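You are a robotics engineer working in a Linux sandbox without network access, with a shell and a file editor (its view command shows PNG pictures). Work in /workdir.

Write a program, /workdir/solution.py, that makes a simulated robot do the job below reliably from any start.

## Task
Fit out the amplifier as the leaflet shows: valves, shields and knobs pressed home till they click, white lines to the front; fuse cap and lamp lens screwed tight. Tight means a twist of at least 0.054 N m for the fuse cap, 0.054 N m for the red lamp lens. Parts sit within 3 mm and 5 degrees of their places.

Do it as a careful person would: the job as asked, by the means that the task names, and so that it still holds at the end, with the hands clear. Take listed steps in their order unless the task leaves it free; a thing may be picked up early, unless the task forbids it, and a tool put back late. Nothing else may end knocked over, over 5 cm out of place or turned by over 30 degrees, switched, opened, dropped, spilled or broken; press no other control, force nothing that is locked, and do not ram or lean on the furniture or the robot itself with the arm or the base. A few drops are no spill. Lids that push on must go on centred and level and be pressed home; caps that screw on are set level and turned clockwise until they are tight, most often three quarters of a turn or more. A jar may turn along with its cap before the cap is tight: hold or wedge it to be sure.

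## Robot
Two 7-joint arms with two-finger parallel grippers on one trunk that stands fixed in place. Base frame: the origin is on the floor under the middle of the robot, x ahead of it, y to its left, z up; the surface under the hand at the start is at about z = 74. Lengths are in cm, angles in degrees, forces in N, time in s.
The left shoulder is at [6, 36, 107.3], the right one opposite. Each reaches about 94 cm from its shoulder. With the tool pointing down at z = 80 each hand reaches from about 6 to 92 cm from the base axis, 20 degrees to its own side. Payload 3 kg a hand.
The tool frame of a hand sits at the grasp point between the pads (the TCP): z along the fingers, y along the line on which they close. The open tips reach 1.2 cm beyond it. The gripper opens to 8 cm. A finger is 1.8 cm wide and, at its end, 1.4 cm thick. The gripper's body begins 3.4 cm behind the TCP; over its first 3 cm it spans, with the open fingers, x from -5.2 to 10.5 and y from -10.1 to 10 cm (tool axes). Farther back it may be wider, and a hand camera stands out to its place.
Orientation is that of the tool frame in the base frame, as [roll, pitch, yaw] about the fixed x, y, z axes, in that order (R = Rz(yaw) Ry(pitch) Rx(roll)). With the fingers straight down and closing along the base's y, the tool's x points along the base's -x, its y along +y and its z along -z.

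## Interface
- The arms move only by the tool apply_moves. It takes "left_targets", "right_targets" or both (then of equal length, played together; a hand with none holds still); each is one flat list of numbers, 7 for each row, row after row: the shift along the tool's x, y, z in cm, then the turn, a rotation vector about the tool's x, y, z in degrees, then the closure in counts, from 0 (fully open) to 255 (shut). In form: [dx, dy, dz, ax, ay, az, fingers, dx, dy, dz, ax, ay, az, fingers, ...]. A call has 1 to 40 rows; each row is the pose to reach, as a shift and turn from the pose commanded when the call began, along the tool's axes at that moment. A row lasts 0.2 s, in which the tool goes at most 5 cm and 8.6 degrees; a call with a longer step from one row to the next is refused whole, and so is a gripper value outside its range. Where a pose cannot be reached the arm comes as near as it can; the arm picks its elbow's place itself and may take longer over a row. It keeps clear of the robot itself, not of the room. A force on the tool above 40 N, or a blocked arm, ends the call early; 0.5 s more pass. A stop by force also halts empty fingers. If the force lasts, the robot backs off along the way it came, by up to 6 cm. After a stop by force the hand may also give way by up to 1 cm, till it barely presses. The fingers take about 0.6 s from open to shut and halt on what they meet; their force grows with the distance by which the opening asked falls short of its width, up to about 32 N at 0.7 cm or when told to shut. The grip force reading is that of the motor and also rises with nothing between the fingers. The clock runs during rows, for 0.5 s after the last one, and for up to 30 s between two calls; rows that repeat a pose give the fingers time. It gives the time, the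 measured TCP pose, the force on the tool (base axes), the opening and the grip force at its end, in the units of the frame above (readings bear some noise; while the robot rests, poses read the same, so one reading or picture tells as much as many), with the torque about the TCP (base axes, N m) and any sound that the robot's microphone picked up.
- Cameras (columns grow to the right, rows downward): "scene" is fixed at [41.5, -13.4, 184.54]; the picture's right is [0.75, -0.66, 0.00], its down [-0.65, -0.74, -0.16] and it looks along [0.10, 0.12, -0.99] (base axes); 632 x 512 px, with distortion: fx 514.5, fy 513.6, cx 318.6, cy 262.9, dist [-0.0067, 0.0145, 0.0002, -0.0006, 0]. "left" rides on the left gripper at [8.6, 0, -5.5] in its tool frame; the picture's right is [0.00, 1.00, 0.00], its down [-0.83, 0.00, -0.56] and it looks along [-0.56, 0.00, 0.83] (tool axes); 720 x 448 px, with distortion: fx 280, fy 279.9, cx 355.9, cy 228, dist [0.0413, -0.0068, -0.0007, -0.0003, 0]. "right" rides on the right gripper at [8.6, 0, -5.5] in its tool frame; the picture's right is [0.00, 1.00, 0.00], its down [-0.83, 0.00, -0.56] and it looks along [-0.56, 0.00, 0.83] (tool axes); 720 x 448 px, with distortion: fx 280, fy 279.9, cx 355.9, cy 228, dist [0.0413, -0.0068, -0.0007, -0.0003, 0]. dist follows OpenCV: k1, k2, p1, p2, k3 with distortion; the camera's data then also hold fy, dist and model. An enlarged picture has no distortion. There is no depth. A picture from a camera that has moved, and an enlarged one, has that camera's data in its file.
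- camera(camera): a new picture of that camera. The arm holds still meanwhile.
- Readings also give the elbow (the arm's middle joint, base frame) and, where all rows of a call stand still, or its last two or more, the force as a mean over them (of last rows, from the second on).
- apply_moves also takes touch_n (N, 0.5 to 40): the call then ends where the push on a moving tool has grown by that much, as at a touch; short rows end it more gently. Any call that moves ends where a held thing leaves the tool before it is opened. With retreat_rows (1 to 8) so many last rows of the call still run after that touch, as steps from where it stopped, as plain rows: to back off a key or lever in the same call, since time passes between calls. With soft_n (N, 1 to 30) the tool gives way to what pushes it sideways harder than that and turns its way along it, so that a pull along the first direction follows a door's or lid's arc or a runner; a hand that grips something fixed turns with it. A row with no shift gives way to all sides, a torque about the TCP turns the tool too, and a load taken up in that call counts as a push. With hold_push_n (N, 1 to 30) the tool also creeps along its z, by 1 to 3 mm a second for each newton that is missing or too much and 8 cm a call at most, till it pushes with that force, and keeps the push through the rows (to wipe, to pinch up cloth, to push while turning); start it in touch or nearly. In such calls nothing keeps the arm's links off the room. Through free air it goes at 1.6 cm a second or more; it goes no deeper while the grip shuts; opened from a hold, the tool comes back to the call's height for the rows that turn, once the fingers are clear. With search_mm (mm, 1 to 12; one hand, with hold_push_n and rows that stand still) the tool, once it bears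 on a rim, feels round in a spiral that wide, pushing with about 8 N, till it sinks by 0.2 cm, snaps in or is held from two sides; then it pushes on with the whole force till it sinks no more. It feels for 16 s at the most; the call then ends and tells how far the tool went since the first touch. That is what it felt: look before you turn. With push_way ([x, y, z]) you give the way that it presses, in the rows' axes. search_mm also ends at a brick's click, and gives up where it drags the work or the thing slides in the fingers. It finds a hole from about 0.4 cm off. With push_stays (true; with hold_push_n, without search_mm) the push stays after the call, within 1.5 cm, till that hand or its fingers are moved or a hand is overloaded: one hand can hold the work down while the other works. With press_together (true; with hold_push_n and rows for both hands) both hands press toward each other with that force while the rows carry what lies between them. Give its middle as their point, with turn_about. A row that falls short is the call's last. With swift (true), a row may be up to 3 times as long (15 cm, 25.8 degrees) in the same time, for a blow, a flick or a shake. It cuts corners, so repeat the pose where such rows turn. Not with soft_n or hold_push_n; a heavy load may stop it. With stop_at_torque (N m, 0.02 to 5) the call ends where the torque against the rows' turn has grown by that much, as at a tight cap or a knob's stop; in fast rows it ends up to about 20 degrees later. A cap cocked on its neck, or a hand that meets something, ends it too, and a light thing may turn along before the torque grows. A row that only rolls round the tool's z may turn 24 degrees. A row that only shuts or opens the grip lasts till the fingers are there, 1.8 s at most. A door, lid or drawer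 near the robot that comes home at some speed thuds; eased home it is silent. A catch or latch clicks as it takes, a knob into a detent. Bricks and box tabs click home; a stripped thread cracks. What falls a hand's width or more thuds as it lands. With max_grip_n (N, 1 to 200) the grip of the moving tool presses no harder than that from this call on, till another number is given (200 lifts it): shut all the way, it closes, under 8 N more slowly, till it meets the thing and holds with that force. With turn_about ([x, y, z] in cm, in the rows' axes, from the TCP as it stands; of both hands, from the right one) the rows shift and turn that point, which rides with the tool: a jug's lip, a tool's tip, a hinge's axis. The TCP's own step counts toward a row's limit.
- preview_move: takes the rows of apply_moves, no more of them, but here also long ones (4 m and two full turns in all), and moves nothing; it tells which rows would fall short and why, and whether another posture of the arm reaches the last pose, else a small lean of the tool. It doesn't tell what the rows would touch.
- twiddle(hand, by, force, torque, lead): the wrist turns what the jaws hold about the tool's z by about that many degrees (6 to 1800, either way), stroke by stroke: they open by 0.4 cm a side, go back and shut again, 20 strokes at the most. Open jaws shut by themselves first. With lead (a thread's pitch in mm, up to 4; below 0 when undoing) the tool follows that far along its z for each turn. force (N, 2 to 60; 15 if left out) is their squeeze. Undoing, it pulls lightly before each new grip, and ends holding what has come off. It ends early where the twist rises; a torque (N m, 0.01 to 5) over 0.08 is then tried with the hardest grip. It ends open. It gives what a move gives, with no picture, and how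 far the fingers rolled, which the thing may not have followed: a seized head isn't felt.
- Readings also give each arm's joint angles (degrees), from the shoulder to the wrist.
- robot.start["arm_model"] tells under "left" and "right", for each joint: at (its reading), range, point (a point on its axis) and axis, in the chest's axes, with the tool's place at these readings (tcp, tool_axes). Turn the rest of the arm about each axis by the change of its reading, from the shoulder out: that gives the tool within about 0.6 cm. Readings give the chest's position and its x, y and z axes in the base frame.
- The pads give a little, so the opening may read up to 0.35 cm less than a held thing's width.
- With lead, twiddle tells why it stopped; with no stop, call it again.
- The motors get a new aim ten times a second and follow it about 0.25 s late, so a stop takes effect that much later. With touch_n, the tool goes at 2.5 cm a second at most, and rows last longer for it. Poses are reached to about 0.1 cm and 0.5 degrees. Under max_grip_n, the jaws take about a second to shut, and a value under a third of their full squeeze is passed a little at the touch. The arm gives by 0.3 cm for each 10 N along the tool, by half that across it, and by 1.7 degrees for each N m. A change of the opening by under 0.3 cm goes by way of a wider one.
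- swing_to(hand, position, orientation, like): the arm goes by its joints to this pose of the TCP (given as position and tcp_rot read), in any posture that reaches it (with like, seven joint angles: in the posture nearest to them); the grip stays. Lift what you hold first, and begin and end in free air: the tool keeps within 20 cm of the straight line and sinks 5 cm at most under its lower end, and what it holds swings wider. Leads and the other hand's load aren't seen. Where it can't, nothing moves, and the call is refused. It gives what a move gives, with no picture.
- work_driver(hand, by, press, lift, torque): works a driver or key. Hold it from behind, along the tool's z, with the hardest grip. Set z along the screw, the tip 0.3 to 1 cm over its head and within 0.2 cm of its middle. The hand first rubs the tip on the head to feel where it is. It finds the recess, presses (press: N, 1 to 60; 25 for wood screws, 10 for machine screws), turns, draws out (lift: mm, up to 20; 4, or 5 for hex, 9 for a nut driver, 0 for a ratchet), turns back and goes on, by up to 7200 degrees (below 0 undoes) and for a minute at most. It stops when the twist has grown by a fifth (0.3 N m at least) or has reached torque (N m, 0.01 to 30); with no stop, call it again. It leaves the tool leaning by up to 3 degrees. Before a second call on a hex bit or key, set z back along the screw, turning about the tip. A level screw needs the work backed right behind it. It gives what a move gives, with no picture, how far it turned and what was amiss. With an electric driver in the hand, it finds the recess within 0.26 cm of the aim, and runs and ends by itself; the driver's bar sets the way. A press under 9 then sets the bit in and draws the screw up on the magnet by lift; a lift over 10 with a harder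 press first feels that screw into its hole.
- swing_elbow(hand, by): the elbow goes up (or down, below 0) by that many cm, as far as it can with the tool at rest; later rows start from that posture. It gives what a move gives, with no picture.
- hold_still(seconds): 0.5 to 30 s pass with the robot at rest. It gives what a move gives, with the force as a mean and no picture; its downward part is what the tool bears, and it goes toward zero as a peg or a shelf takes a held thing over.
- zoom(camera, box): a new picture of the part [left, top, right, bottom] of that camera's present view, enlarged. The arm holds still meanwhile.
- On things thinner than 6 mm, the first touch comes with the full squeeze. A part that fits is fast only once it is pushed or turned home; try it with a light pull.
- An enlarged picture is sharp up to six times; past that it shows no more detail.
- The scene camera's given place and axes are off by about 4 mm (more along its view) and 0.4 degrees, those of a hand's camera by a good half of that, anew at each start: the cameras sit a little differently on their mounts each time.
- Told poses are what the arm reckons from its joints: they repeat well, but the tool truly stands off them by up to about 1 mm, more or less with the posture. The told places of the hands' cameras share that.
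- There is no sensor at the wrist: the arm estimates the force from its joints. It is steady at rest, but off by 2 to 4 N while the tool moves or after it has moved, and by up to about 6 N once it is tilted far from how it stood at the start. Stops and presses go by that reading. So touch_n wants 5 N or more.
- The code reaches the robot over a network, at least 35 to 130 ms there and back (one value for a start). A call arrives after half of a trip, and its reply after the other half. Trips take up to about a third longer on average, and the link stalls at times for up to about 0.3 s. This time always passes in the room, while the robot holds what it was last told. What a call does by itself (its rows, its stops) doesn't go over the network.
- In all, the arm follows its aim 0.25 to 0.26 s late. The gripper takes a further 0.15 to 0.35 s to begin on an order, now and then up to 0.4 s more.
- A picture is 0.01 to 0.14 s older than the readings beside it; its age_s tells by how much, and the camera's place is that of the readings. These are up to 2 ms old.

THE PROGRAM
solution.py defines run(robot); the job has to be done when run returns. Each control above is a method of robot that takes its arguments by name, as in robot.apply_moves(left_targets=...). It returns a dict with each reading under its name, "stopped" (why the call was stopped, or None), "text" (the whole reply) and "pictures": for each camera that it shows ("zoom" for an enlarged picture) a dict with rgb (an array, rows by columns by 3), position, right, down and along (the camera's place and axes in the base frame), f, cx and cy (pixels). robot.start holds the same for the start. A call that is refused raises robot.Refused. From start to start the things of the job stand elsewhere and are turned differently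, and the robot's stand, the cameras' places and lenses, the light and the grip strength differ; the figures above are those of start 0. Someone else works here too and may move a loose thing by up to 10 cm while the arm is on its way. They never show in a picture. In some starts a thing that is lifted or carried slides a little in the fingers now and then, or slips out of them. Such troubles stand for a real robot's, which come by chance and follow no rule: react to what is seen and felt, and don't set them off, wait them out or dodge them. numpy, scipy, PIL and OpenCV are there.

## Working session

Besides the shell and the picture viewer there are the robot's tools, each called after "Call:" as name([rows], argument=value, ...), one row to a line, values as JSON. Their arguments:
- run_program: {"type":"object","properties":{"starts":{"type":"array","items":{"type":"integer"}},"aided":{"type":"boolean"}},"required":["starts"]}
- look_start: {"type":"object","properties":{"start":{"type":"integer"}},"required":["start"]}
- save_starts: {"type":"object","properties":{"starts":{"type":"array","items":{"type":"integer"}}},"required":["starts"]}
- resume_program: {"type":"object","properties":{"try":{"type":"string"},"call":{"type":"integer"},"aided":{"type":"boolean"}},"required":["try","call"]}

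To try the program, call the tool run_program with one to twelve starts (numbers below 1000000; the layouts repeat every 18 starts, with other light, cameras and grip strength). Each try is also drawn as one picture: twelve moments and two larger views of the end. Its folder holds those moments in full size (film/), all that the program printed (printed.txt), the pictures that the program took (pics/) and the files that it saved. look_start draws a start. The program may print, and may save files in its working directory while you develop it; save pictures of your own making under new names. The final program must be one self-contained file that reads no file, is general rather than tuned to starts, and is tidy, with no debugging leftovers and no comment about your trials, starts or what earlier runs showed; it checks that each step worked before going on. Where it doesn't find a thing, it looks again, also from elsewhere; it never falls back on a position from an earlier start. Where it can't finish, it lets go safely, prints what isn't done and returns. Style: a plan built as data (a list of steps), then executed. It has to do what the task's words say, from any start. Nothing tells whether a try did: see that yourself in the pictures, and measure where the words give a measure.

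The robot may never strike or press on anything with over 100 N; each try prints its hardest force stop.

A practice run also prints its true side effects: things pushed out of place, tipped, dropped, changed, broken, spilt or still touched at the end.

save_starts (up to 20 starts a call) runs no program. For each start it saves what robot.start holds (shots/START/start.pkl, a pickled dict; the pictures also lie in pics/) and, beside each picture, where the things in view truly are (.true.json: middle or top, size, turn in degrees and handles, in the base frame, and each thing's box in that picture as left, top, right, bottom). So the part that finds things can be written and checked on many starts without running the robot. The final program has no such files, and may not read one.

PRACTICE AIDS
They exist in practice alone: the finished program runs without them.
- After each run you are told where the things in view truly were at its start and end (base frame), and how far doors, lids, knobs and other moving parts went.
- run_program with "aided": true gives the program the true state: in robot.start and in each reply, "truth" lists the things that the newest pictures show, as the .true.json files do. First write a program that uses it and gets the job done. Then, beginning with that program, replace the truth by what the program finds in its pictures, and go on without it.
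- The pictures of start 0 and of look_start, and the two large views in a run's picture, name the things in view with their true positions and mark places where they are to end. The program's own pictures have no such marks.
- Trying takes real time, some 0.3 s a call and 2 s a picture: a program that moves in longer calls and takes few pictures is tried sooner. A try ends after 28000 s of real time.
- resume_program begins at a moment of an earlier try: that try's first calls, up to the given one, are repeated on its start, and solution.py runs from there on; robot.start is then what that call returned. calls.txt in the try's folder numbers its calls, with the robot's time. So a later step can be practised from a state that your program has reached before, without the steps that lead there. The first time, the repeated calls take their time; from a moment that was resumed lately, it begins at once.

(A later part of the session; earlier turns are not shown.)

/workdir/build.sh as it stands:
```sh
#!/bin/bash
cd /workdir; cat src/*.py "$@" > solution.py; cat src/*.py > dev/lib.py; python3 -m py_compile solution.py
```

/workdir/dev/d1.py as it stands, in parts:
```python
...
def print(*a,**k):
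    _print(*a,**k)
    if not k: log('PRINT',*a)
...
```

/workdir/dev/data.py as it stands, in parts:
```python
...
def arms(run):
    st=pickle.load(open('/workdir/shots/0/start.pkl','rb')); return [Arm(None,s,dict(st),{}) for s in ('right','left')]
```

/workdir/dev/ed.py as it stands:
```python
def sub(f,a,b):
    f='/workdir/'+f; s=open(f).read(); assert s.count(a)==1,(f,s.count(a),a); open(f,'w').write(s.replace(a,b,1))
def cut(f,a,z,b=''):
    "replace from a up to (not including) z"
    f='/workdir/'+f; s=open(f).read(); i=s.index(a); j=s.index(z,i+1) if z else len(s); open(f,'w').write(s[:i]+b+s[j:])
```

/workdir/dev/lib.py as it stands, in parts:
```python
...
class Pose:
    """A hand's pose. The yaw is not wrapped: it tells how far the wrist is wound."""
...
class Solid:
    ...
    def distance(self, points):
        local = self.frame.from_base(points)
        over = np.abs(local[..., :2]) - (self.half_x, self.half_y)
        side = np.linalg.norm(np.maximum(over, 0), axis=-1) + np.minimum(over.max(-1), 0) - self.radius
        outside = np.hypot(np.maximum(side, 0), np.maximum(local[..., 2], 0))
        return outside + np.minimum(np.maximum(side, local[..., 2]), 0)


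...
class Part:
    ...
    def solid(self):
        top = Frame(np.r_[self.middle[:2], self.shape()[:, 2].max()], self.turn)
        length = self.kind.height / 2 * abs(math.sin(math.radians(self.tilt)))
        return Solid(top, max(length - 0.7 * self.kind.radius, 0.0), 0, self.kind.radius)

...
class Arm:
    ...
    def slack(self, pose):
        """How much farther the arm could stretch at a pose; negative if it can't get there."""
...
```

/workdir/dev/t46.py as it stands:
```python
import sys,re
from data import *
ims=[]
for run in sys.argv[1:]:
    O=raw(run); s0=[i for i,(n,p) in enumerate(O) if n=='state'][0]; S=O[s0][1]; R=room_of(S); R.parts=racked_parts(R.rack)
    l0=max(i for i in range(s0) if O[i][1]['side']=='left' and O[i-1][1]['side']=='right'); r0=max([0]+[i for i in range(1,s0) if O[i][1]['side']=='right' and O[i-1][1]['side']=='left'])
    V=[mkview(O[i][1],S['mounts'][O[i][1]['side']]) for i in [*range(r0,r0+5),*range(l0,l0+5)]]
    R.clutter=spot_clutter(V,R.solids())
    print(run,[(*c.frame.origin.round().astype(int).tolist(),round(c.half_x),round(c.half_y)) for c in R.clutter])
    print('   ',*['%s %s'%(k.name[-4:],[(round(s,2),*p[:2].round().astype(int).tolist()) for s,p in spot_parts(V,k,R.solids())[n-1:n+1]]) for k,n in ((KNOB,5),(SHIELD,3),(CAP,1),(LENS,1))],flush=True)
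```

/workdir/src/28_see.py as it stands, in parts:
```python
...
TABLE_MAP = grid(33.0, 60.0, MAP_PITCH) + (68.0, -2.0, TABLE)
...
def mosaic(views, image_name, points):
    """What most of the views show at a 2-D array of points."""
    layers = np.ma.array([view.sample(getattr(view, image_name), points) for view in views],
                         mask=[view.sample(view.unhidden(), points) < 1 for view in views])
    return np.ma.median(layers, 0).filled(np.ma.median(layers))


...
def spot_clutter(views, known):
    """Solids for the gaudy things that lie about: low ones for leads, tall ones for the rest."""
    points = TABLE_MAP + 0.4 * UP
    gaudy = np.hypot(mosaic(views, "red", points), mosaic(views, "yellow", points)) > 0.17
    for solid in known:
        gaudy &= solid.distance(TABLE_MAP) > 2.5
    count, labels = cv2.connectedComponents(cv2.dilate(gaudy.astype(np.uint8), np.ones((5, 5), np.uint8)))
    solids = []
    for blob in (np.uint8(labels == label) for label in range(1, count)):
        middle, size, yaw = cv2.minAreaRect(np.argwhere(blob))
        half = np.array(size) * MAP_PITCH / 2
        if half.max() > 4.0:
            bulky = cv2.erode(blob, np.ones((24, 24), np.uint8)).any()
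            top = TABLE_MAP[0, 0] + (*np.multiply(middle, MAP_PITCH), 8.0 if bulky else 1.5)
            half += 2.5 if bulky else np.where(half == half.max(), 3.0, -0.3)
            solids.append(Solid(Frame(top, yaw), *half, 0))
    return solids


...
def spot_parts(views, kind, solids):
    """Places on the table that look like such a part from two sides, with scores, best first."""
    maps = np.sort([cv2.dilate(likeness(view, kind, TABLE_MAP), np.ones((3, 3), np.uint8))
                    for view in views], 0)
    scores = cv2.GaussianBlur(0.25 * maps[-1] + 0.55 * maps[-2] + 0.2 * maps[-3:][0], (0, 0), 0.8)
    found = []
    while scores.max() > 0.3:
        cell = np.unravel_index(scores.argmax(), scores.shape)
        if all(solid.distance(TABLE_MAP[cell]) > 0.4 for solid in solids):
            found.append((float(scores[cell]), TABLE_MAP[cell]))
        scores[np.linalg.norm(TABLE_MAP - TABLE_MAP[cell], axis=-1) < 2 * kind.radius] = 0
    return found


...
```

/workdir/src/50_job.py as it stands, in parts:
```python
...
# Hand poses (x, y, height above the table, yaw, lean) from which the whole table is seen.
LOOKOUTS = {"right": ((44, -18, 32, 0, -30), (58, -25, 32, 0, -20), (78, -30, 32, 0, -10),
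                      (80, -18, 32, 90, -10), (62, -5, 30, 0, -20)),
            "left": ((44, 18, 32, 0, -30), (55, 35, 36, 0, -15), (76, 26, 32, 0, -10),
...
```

```bash
cd /workdir/dev; export OMP_NUM_THREADS=1 OPENBLAS_NUM_THREADS=1; python3 - <<'E'
from ed import *
sub('src/28_see.py','"yellow", points)) > 0.17','"yellow", points)) > 0.125')
sub('src/28_see.py','solid.distance(TABLE_MAP[cell]) > 0.4','solid.distance(TABLE_MAP[cell]) > 1.0')
E
cd ..; ./build.sh dev/d1.py; cd dev; (python3 t46.py 030_48 030_49 030_50 030_51 030_52 030_53 030_54 030_55 030_56 > /tmp/a.txt &) ; python3 t46.py 030_57 027_40 027_41 027_42 027_43 027_44 027_46 027_47; sleep 8; cat /tmp/a.txt
```

```text
030_57 [(75, -41, 76, 13, 3), (76, -49, 76, 13, 3), (72, -60, 82, 4, 9)]
    knob [(0.96, 55, -16), (0.41, 67, -24)] ield [(1.3, 85, -33), (0.43, 65, -24)]  cap [(1.18, 66, -24), (0.61, 70, -14)] lens [(1.25, 80, -21)]
027_40 [(76, -59, 82, 13, 6), (76, -50, 76, 13, 3)]
    knob [(0.74, 53, -36)] ield [(1.04, 73, -42), (0.32, 73, -32)]  cap [(0.32, 73, -40), (0.32, 83, -44)] lens [(1.28, 54, -23)]
027_41 [(67, -60, 82, 4, 8), (73, -49, 76, 11, 3), (73, -40, 76, 3, 11)]
    knob [(1.08, 62, -18)] ield [(1.3, 80, -31)]  cap [(1.02, 71, -16), (0.44, 65, -27)] lens [(1.28, 73, -32)]
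027_42 [(70, -54, 76, 14, 3), (73, -45, 76, 3, 11)]
    knob [(0.96, 73, -21)] ield [(1.29, 84, -26), (0.31, 57, -25)]  cap [(1.28, 54, -32), (0.55, 60, -60)] lens [(1.28, 80, -6)]
027_43 [(71, -54, 76, 13, 3), (73, -45, 76, 3, 11)]
    knob [(0.89, 55, -34), (0.32, 83, -31)] ield [(1.3, 81, -20)]  cap [(1.27, 83, -31), (0.54, 60, -60)] lens [(1.27, 70, -37)]
027_44 [(71, -36, 76, 3, 13), (71, -44, 76, 13, 3), (67, -58, 82, 9, 7), (89, -58, 76, 7, 2)]
    knob [(0.96, 60, -14)] ield [(1.3, 89, -20)]  cap [(1.25, 88, -27), (0.86, 88, -25)] lens [(1.13, 84, -15)]
027_46 [(76, -49, 76, 13, 3), (73, -60, 82, 4, 9), (78, -40, 76, 3, 11)]
    knob [(1.06, 60, -21)] ield [(1.3, 78, -19)]  cap [(1.01, 84, -35), (0.57, 70, -14)] lens [(1.22, 80, -24)]
027_47 [(71, -54, 76, 13, 3), (71, -46, 76, 13, 3), (68, -43, 76, 1, 10)]
    knob [(0.84, 71, -21)] ield [(1.3, 90, -26), (0.32, 59, -24)]  cap [(1.27, 92, -18), (0.55, 61, -60)] lens [(1.25, 43, -30)]
030_48 [(71, -44, 76, 13, 3), (71, -36, 76, 13, 3), (67, -58, 82, 7, 9), (89, -58, 76, 7, 2)]
    knob [(1.09, 57, -25)] ield [(1.3, 89, -26)]  cap [(1.14, 52, 0), (0.75, 91, -26)] lens [(1.3, 69, -12)]
030_49 [(71, -59, 76, 13, 3), (71, -50, 76, 3, 13)]
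    knob [(0.53, 59, -38)] ield [(1.3, 78, -37)]  cap [(1.17, 45, -18), (0.65, 81, -39)] lens [(1.13, 81, -18)]
030_50 [(71, -54, 76, 13, 3), (71, -45, 76, 13, 3)]
    knob [(0.9, 60, -29)] ield [(1.3, 66, -36), (0.35, 67, -24)]  cap [(1.3, 89, -21), (0.98, 89, -19)] lens [(1.09, 53, -34)]
030_51 [(71, -59, 76, 14, 3), (73, -50, 76, 3, 11)]
    knob [(0.83, 53, -39)] ield [(1.3, 86, -29)]  cap [(1.25, 78, -36), (0.39, 70, -33)] lens [(1.28, 47, -26)]
030_52 [(71, -54, 76, 13, 3), (71, -47, 76, 13, 3), (70, -43, 76, 8, 0)]
    knob [(0.77, 61, -39), (0.32, 82, -36)] ield [(1.04, 75, -38)]  cap [(1.26, 82, -36), (0.48, 60, -60)] lens [(1.21, 73, -28)]
030_53 [(71, -54, 76, 14, 3), (71, -45, 76, 13, 3), (65, -43, 76, 1, 8)]
    knob [(0.84, 60, -27), (0.37, 84, -33)] ield [(1.29, 69, -39)]  cap [(1.29, 84, -33), (0.55, 60, -60)] lens [(1.19, 72, -28)]
030_54 [(71, -54, 76, 13, 3), (71, -45, 76, 13, 3)]
    knob [(0.92, 65, -22), (0.44, 64, 37)] ield [(1.3, 82, -23), (0.43, 101, -24)]  cap [(1.26, 93, -27), (0.56, 71, 41)] lens [(1.04, 78, -12)]
030_55 [(71, -54, 76, 14, 3), (71, -45, 76, 13, 3)]
    knob [(0.85, 60, -21), (0.35, 65, -32)] ield [(1.3, 87, -32)]  cap [(1.3, 65, -31), (0.61, 90, -32)] lens [(1.3, 64, -21)]
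```

```bash
cd /workdir/dev; export OMP_NUM_THREADS=1 OPENBLAS_NUM_THREADS=1; python3 - <<'E'
from ed import *
sub('src/28_see.py','''    gaudy = np.hypot(mosaic(views, "red", points), mosaic(views, "yellow", points)) > 0.125
''','''    colour = np.hypot(mosaic(views, "red", points), mosaic(views, "yellow", points))
''')
sub('src/28_see.py','''        gaudy &= solid.distance(TABLE_MAP) > 2.5
    count, labels = cv2.connectedComponents(cv2.dilate(gaudy.astype(np.uint8), np.ones((5, 5), np.uint8)))
''','''        colour *= solid.distance(TABLE_MAP) > 2.5
    colour = cv2.dilate(colour, np.ones((5, 5), np.uint8))
    count, labels = cv2.connectedComponents(np.uint8(colour > 0.125))
''')
sub('src/28_see.py','cv2.erode(blob, np.ones((24, 24)','cv2.erode(blob * (colour > 0.17), np.ones((24, 24)')
sub('src/50_job.py','''((44, -18, 32, 0, -30), (58, -25, 32, 0, -20), (78, -30, 32, 0, -10),
                      (80, -18, 32, 90, -10), (62, -5, 30, 0, -20)),''','''((44, -18, 32, 0, -30), (58, -25, 32, 0, -20), (76, -45, 32, 0, -20),
                      (78, -30, 32, 0, -10), (80, -18, 32, 90, -10), (62, -5, 30, 0, -20)),''')
E
cd ..; ./build.sh dev/d1.py; cd dev; (python3 t46.py 030_48 030_49 030_56 > /tmp/a.txt &) ; python3 t46.py 030_57 027_40 027_41; sleep 3; cat /tmp/a.txt; python3 sm.py 3 0.6 030_48:2 030_56:2 030_57:2; python3 - <<'E'
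from data import *
a=arms(0)[0]
poses=[Pose(np.array([76.+d,-45,106]),0,-20) for d in sorted(range(-12,13),key=abs)]
print(max(poses,key=lambda p:min(a.slack(p),.6)))
E
```

```text
030_57 [(75, -41, 76, 13, 3), (76, -49, 76, 13, 3), (72, -60, 82, 4, 9)]
    knob [(0.96, 55, -16), (0.41, 67, -24)] ield [(1.3, 85, -33), (0.43, 65, -24)]  cap [(1.18, 66, -24), (0.61, 70, -14)] lens [(1.25, 80, -21)]
027_40 [(76, -59, 76, 14, 3), (76, -50, 76, 13, 3)]
    knob [(0.74, 53, -36)] ield [(1.04, 73, -42), (0.32, 73, -32)]  cap [(0.32, 73, -40), (0.32, 83, -44)] lens [(1.28, 54, -23)]
027_41 [(67, -60, 82, 4, 8), (73, -49, 76, 11, 3), (73, -40, 76, 3, 11)]
    knob [(1.08, 62, -18)] ield [(1.3, 80, -31)]  cap [(1.02, 71, -16), (0.44, 65, -27)] lens [(1.28, 73, -32)]
030_48 [(71, -44, 76, 13, 3), (71, -36, 76, 13, 3), (67, -58, 82, 7, 9), (89, -58, 76, 7, 2)]
    knob [(1.09, 57, -25)] ield [(1.3, 89, -26)]  cap [(1.14, 52, 0), (0.75, 91, -26)] lens [(1.3, 69, -12)]
030_49 [(71, -59, 76, 13, 3), (71, -50, 76, 3, 13)]
    knob [(0.53, 59, -38)] ield [(1.3, 78, -37)]  cap [(1.17, 45, -18), (0.65, 81, -39)] lens [(1.13, 81, -18)]
030_56 [(71, -49, 76, 14, 3), (71, -41, 76, 13, 3), (67, -60, 82, 9, 4)]
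    knob [(1.12, 55, -22), (0.35, 48, -11)] ield [(1.3, 72, -19)]  cap [(1.24, 48, -11), (0.56, 74, 42)] lens [(1.3, 70, -26)]
Pose(point=array([ 74., -45., 106.]), yaw=0, lean=-20, roll=0.0)
```

View /workdir/v/a.png

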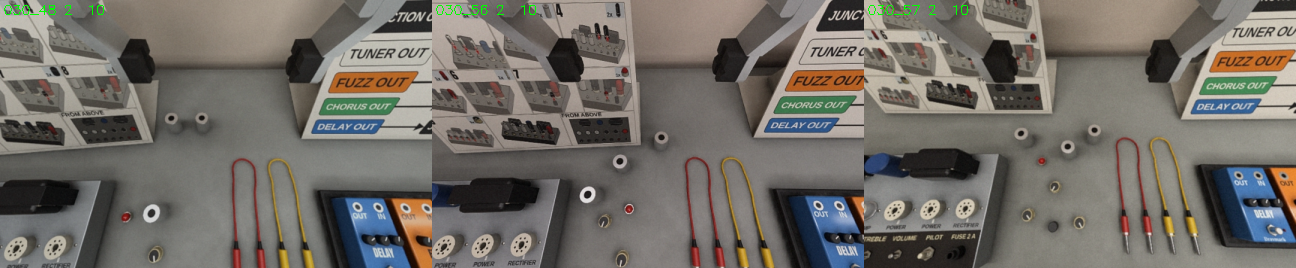

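```bash
cd /workdir && ls -la src dev | head -120 && cat build.sh && awk 'length>120' src/*.py | wc -l
```

```text
dev:
total 2468
drwxr-xr-x  3 agent agent    4096 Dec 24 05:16 .
drwxr-xr-x 11 agent agent    4096 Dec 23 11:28 ..
-rwxr-xr-x  1 agent agent     170 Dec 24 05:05 allmock.sh
-rw-r--r--  1 agent agent    2393 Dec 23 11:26 ampcal.py
-rw-r--r--  1 agent agent    1219 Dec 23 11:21 ba0.py
-rw-r--r--  1 agent agent     655 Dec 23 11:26 ba1.pkl
-rw-r--r--  1 agent agent    2877 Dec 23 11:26 ba1.py
-rw-r--r--  1 agent agent    1731 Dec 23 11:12 base.py
-rwxr-xr-x  1 agent agent     218 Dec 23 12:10 both.sh
-rw-r--r--  1 agent agent    6266 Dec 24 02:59 d1.py
-rw-r--r--  1 agent agent    1355 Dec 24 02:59 data.py
-rw-r--r--  1 agent agent     860 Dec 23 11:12 e1.py
-rw-r--r--  1 agent agent    1740 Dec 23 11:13 e2.py
-rw-r--r--  1 agent agent    1201 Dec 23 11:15 e3.py
-rw-r--r--  1 agent agent     894 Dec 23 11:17 e4.py
-rw-r--r--  1 agent agent    1711 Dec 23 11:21 e5.py
-rw-r--r--  1 agent agent     736 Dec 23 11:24 e6.py
-rw-r--r--  1 agent agent     317 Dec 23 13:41 ed.py
-rw-r--r--  1 agent agent    4958 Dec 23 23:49 f1.py
-rw-r--r--  1 agent agent    1121 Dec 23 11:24 geo.py
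-rwxr-xr-x  1 agent agent     348 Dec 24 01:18 lg.sh
-rw-r--r--  1 agent agent   98976 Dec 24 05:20 lib.py
-rw-r--r--  1 agent agent   98582 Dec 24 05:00 lib_old.py
-rw-r--r--  1 agent agent    2071 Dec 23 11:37 mkworld.py
-rw-r--r--  1 agent agent    7103 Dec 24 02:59 mock.py
-rw-r--r--  1 agent agent    6115 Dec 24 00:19 mockc.py
-rw-r--r--  1 agent agent     535 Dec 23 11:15 mont.py
-rw-r--r--  1 agent agent     594 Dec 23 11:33 pm.py
-rw-r--r--  1 agent agent     923 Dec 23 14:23 sm.py
drwxr-xr-x  2 agent agent    4096 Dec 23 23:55 src_023
-rw-r--r--  1 agent agent     761 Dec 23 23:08 st.py
-rw-r--r--  1 agent agent 1927304 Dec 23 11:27 strip.npy
-rw-r--r--  1 agent agent     659 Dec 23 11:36 t1.py
-rw-r--r--  1 agent agent     363 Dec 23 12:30 t10.py
-rw-r--r--  1 agent agent    1137 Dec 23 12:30 t11.py
-rw-r--r--  1 agent agent    1160 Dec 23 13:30 t12.py
-rw-r--r--  1 agent agent     704 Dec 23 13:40 t13.py
-rw-r--r--  1 agent agent     961 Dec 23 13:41 t14.py
-rw-r--r--  1 agent agent     927 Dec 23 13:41 t15.py
-rw-r--r--  1 agent agent     983 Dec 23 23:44 t16.py
-rw-r--r--  1 agent agent     907 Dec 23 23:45 t17.py
-rw-r--r--  1 agent agent    1002 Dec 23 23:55 t18.py
-rw-r--r--  1 agent agent    1023 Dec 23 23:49 t19.py
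-rw-r--r--  1 agent agent     856 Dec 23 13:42 t2.py
-rw-r--r--  1 agent agent    2270 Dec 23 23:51 t20.py
-rw-r--r--  1 agent agent    1165 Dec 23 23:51 t21.py
-rw-r--r--  1 agent agent    1939 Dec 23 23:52 t22.py
-rw-r--r--  1 agent agent     914 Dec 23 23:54 t23.py
-rw-r--r--  1 agent agent    1201 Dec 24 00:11 t24.py
-rw-r--r--  1 agent agent    1565 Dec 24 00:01 t25.py
-rw-r--r--  1 agent agent     802 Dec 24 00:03 t26.py
-rw-r--r--  1 agent agent    1573 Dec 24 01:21 t27.py
-rw-r--r--  1 agent agent     783 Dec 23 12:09 t3.py
-rw-r--r--  1 agent agent     885 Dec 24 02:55 t30.py
-rw-r--r--  1 agent agent    2514 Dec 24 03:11 t31.py
-rw-r--r--  1 agent agent     767 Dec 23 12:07 t4.py
-rw-r--r--  1 agent agent    1085 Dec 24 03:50 t40.py
-rw-r--r--  1 agent agent    1010 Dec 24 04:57 t41.py
-rw-r--r--  1 agent agent    1238 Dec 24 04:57 t42.py
-rw-r--r--  1 agent agent     712 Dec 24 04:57 t43.py
-rw-r--r--  1 agent agent     259 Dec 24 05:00 t44.py
-rw-r--r--  1 agent agent    1983 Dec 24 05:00 t45.py
-rw-r--r--  1 agent agent     829 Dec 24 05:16 t46.py
-rw-r--r--  1 agent agent     569 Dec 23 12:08 t5.py
-rw-r--r--  1 agent agent    1090 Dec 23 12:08 t6.py
-rw-r--r--  1 agent agent     655 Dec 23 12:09 t7.py
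-rw-r--r--  1 agent agent     951 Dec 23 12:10 t8.py
-rw-r--r--  1 agent agent    1240 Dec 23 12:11 t9.py
-rw-r--r--  1 agent agent   12171 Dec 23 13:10 w0.py
-rw-r--r--  1 agent agent    1110 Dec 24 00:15 w1.py
-rw-r--r--  1 agent agent   18004 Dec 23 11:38 world.pkl
-rw-r--r--  1 agent agent    1949 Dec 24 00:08 world.py
-rw-r--r--  1 agent agent    5794 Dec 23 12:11 x0.py
-rw-r--r--  1 agent agent    1185 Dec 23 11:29 x1.py
-rw-r--r--  1 agent agent    2119 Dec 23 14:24 x10.py
-rw-r--r--  1 agent agent    1967 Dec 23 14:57 x11.py
-rw-r--r--  1 agent agent    5401 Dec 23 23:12 x12.py
-rw-r--r--  1 agent agent    1273 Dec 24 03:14 x13.py
-rw-r--r--  1 agent agent    1694 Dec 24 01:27 x14.py
-rw-r--r--  1 agent agent    1023 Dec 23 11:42 x2.py
-rw-r--r--  1 agent agent     873 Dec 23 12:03 x3.py
-rw-r--r--  1 agent agent     694 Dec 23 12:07 x4.py
-rw-r--r--  1 agent agent     625 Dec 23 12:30 x5.py
-rw-r--r--  1 agent agent    1410 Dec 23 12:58 x6.py
-rw-r--r--  1 agent agent    1751 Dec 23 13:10 x7.py
-rw-r--r--  1 agent agent     975 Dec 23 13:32 x8.py
-rw-r--r--  1 agent agent     672 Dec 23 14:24 x9.py

src:
total 132
drwxr-xr-x  2 agent agent  4096 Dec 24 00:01 .
drwxr-xr-x 11 agent agent  4096 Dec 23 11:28 ..
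-rw-r--r--  1 agent agent  1581 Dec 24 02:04 00_head.py
-rw-r--r--  1 agent agent  1215 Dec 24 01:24 05_kinds.py
-rw-r--r--  1 agent agent  3231 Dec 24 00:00 10_geom.py
-rw-r--r--  1 agent agent  7282 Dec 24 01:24 20_view.py
-rw-r--r--  1 agent agent  6497 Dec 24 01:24 25_amp.py
-rw-r--r--  1 agent agent  6803 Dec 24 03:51 27_room.py
-rw-r--r--  1 agent agent 10389 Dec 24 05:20 28_see.py
-rw-r--r--  1 agent agent  7286 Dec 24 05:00 29_stray.py
-rw-r--r--  1 agent agent 16628 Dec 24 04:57 30_arm.py
-rw-r--r--  1 agent agent  9450 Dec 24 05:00 40_grasp.py
-rw-r--r--  1 agent agent 11397 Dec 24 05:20 50_job.py
-rw-r--r--  1 agent agent  9524 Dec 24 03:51 55_job.py
-rw-r--r--  1 agent agent  6387 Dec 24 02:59 60_fit.py
-rw-r--r--  1 agent agent  1306 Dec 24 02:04 90_plan.py
#!/bin/bash
cd /workdir; cat src/*.py "$@" > solution.py; cat src/*.py > dev/lib.py; python3 -m py_compile solution.py
0
```

```bash
cd /workdir && export OMP_NUM_THREADS=1 OPENBLAS_NUM_THREADS=1 && cat dev/allmock.sh && timeout 500 dev/allmock.sh 4 2>&1 | tail -20
```

```text
#!/bin/bash
export OMP_NUM_THREADS=1 OPENBLAS_NUM_THREADS=1
for n in "$@"; do FAST=1 timeout 300 python3 /workdir/dev/mock.py $n 2>&1 | tail -3 | tr '\n' ' '; echo; done
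All parts are fitted. 4 clock 1505 {'swings': 6, 'wall': 15.4, 'over': {}} MB 227 
```

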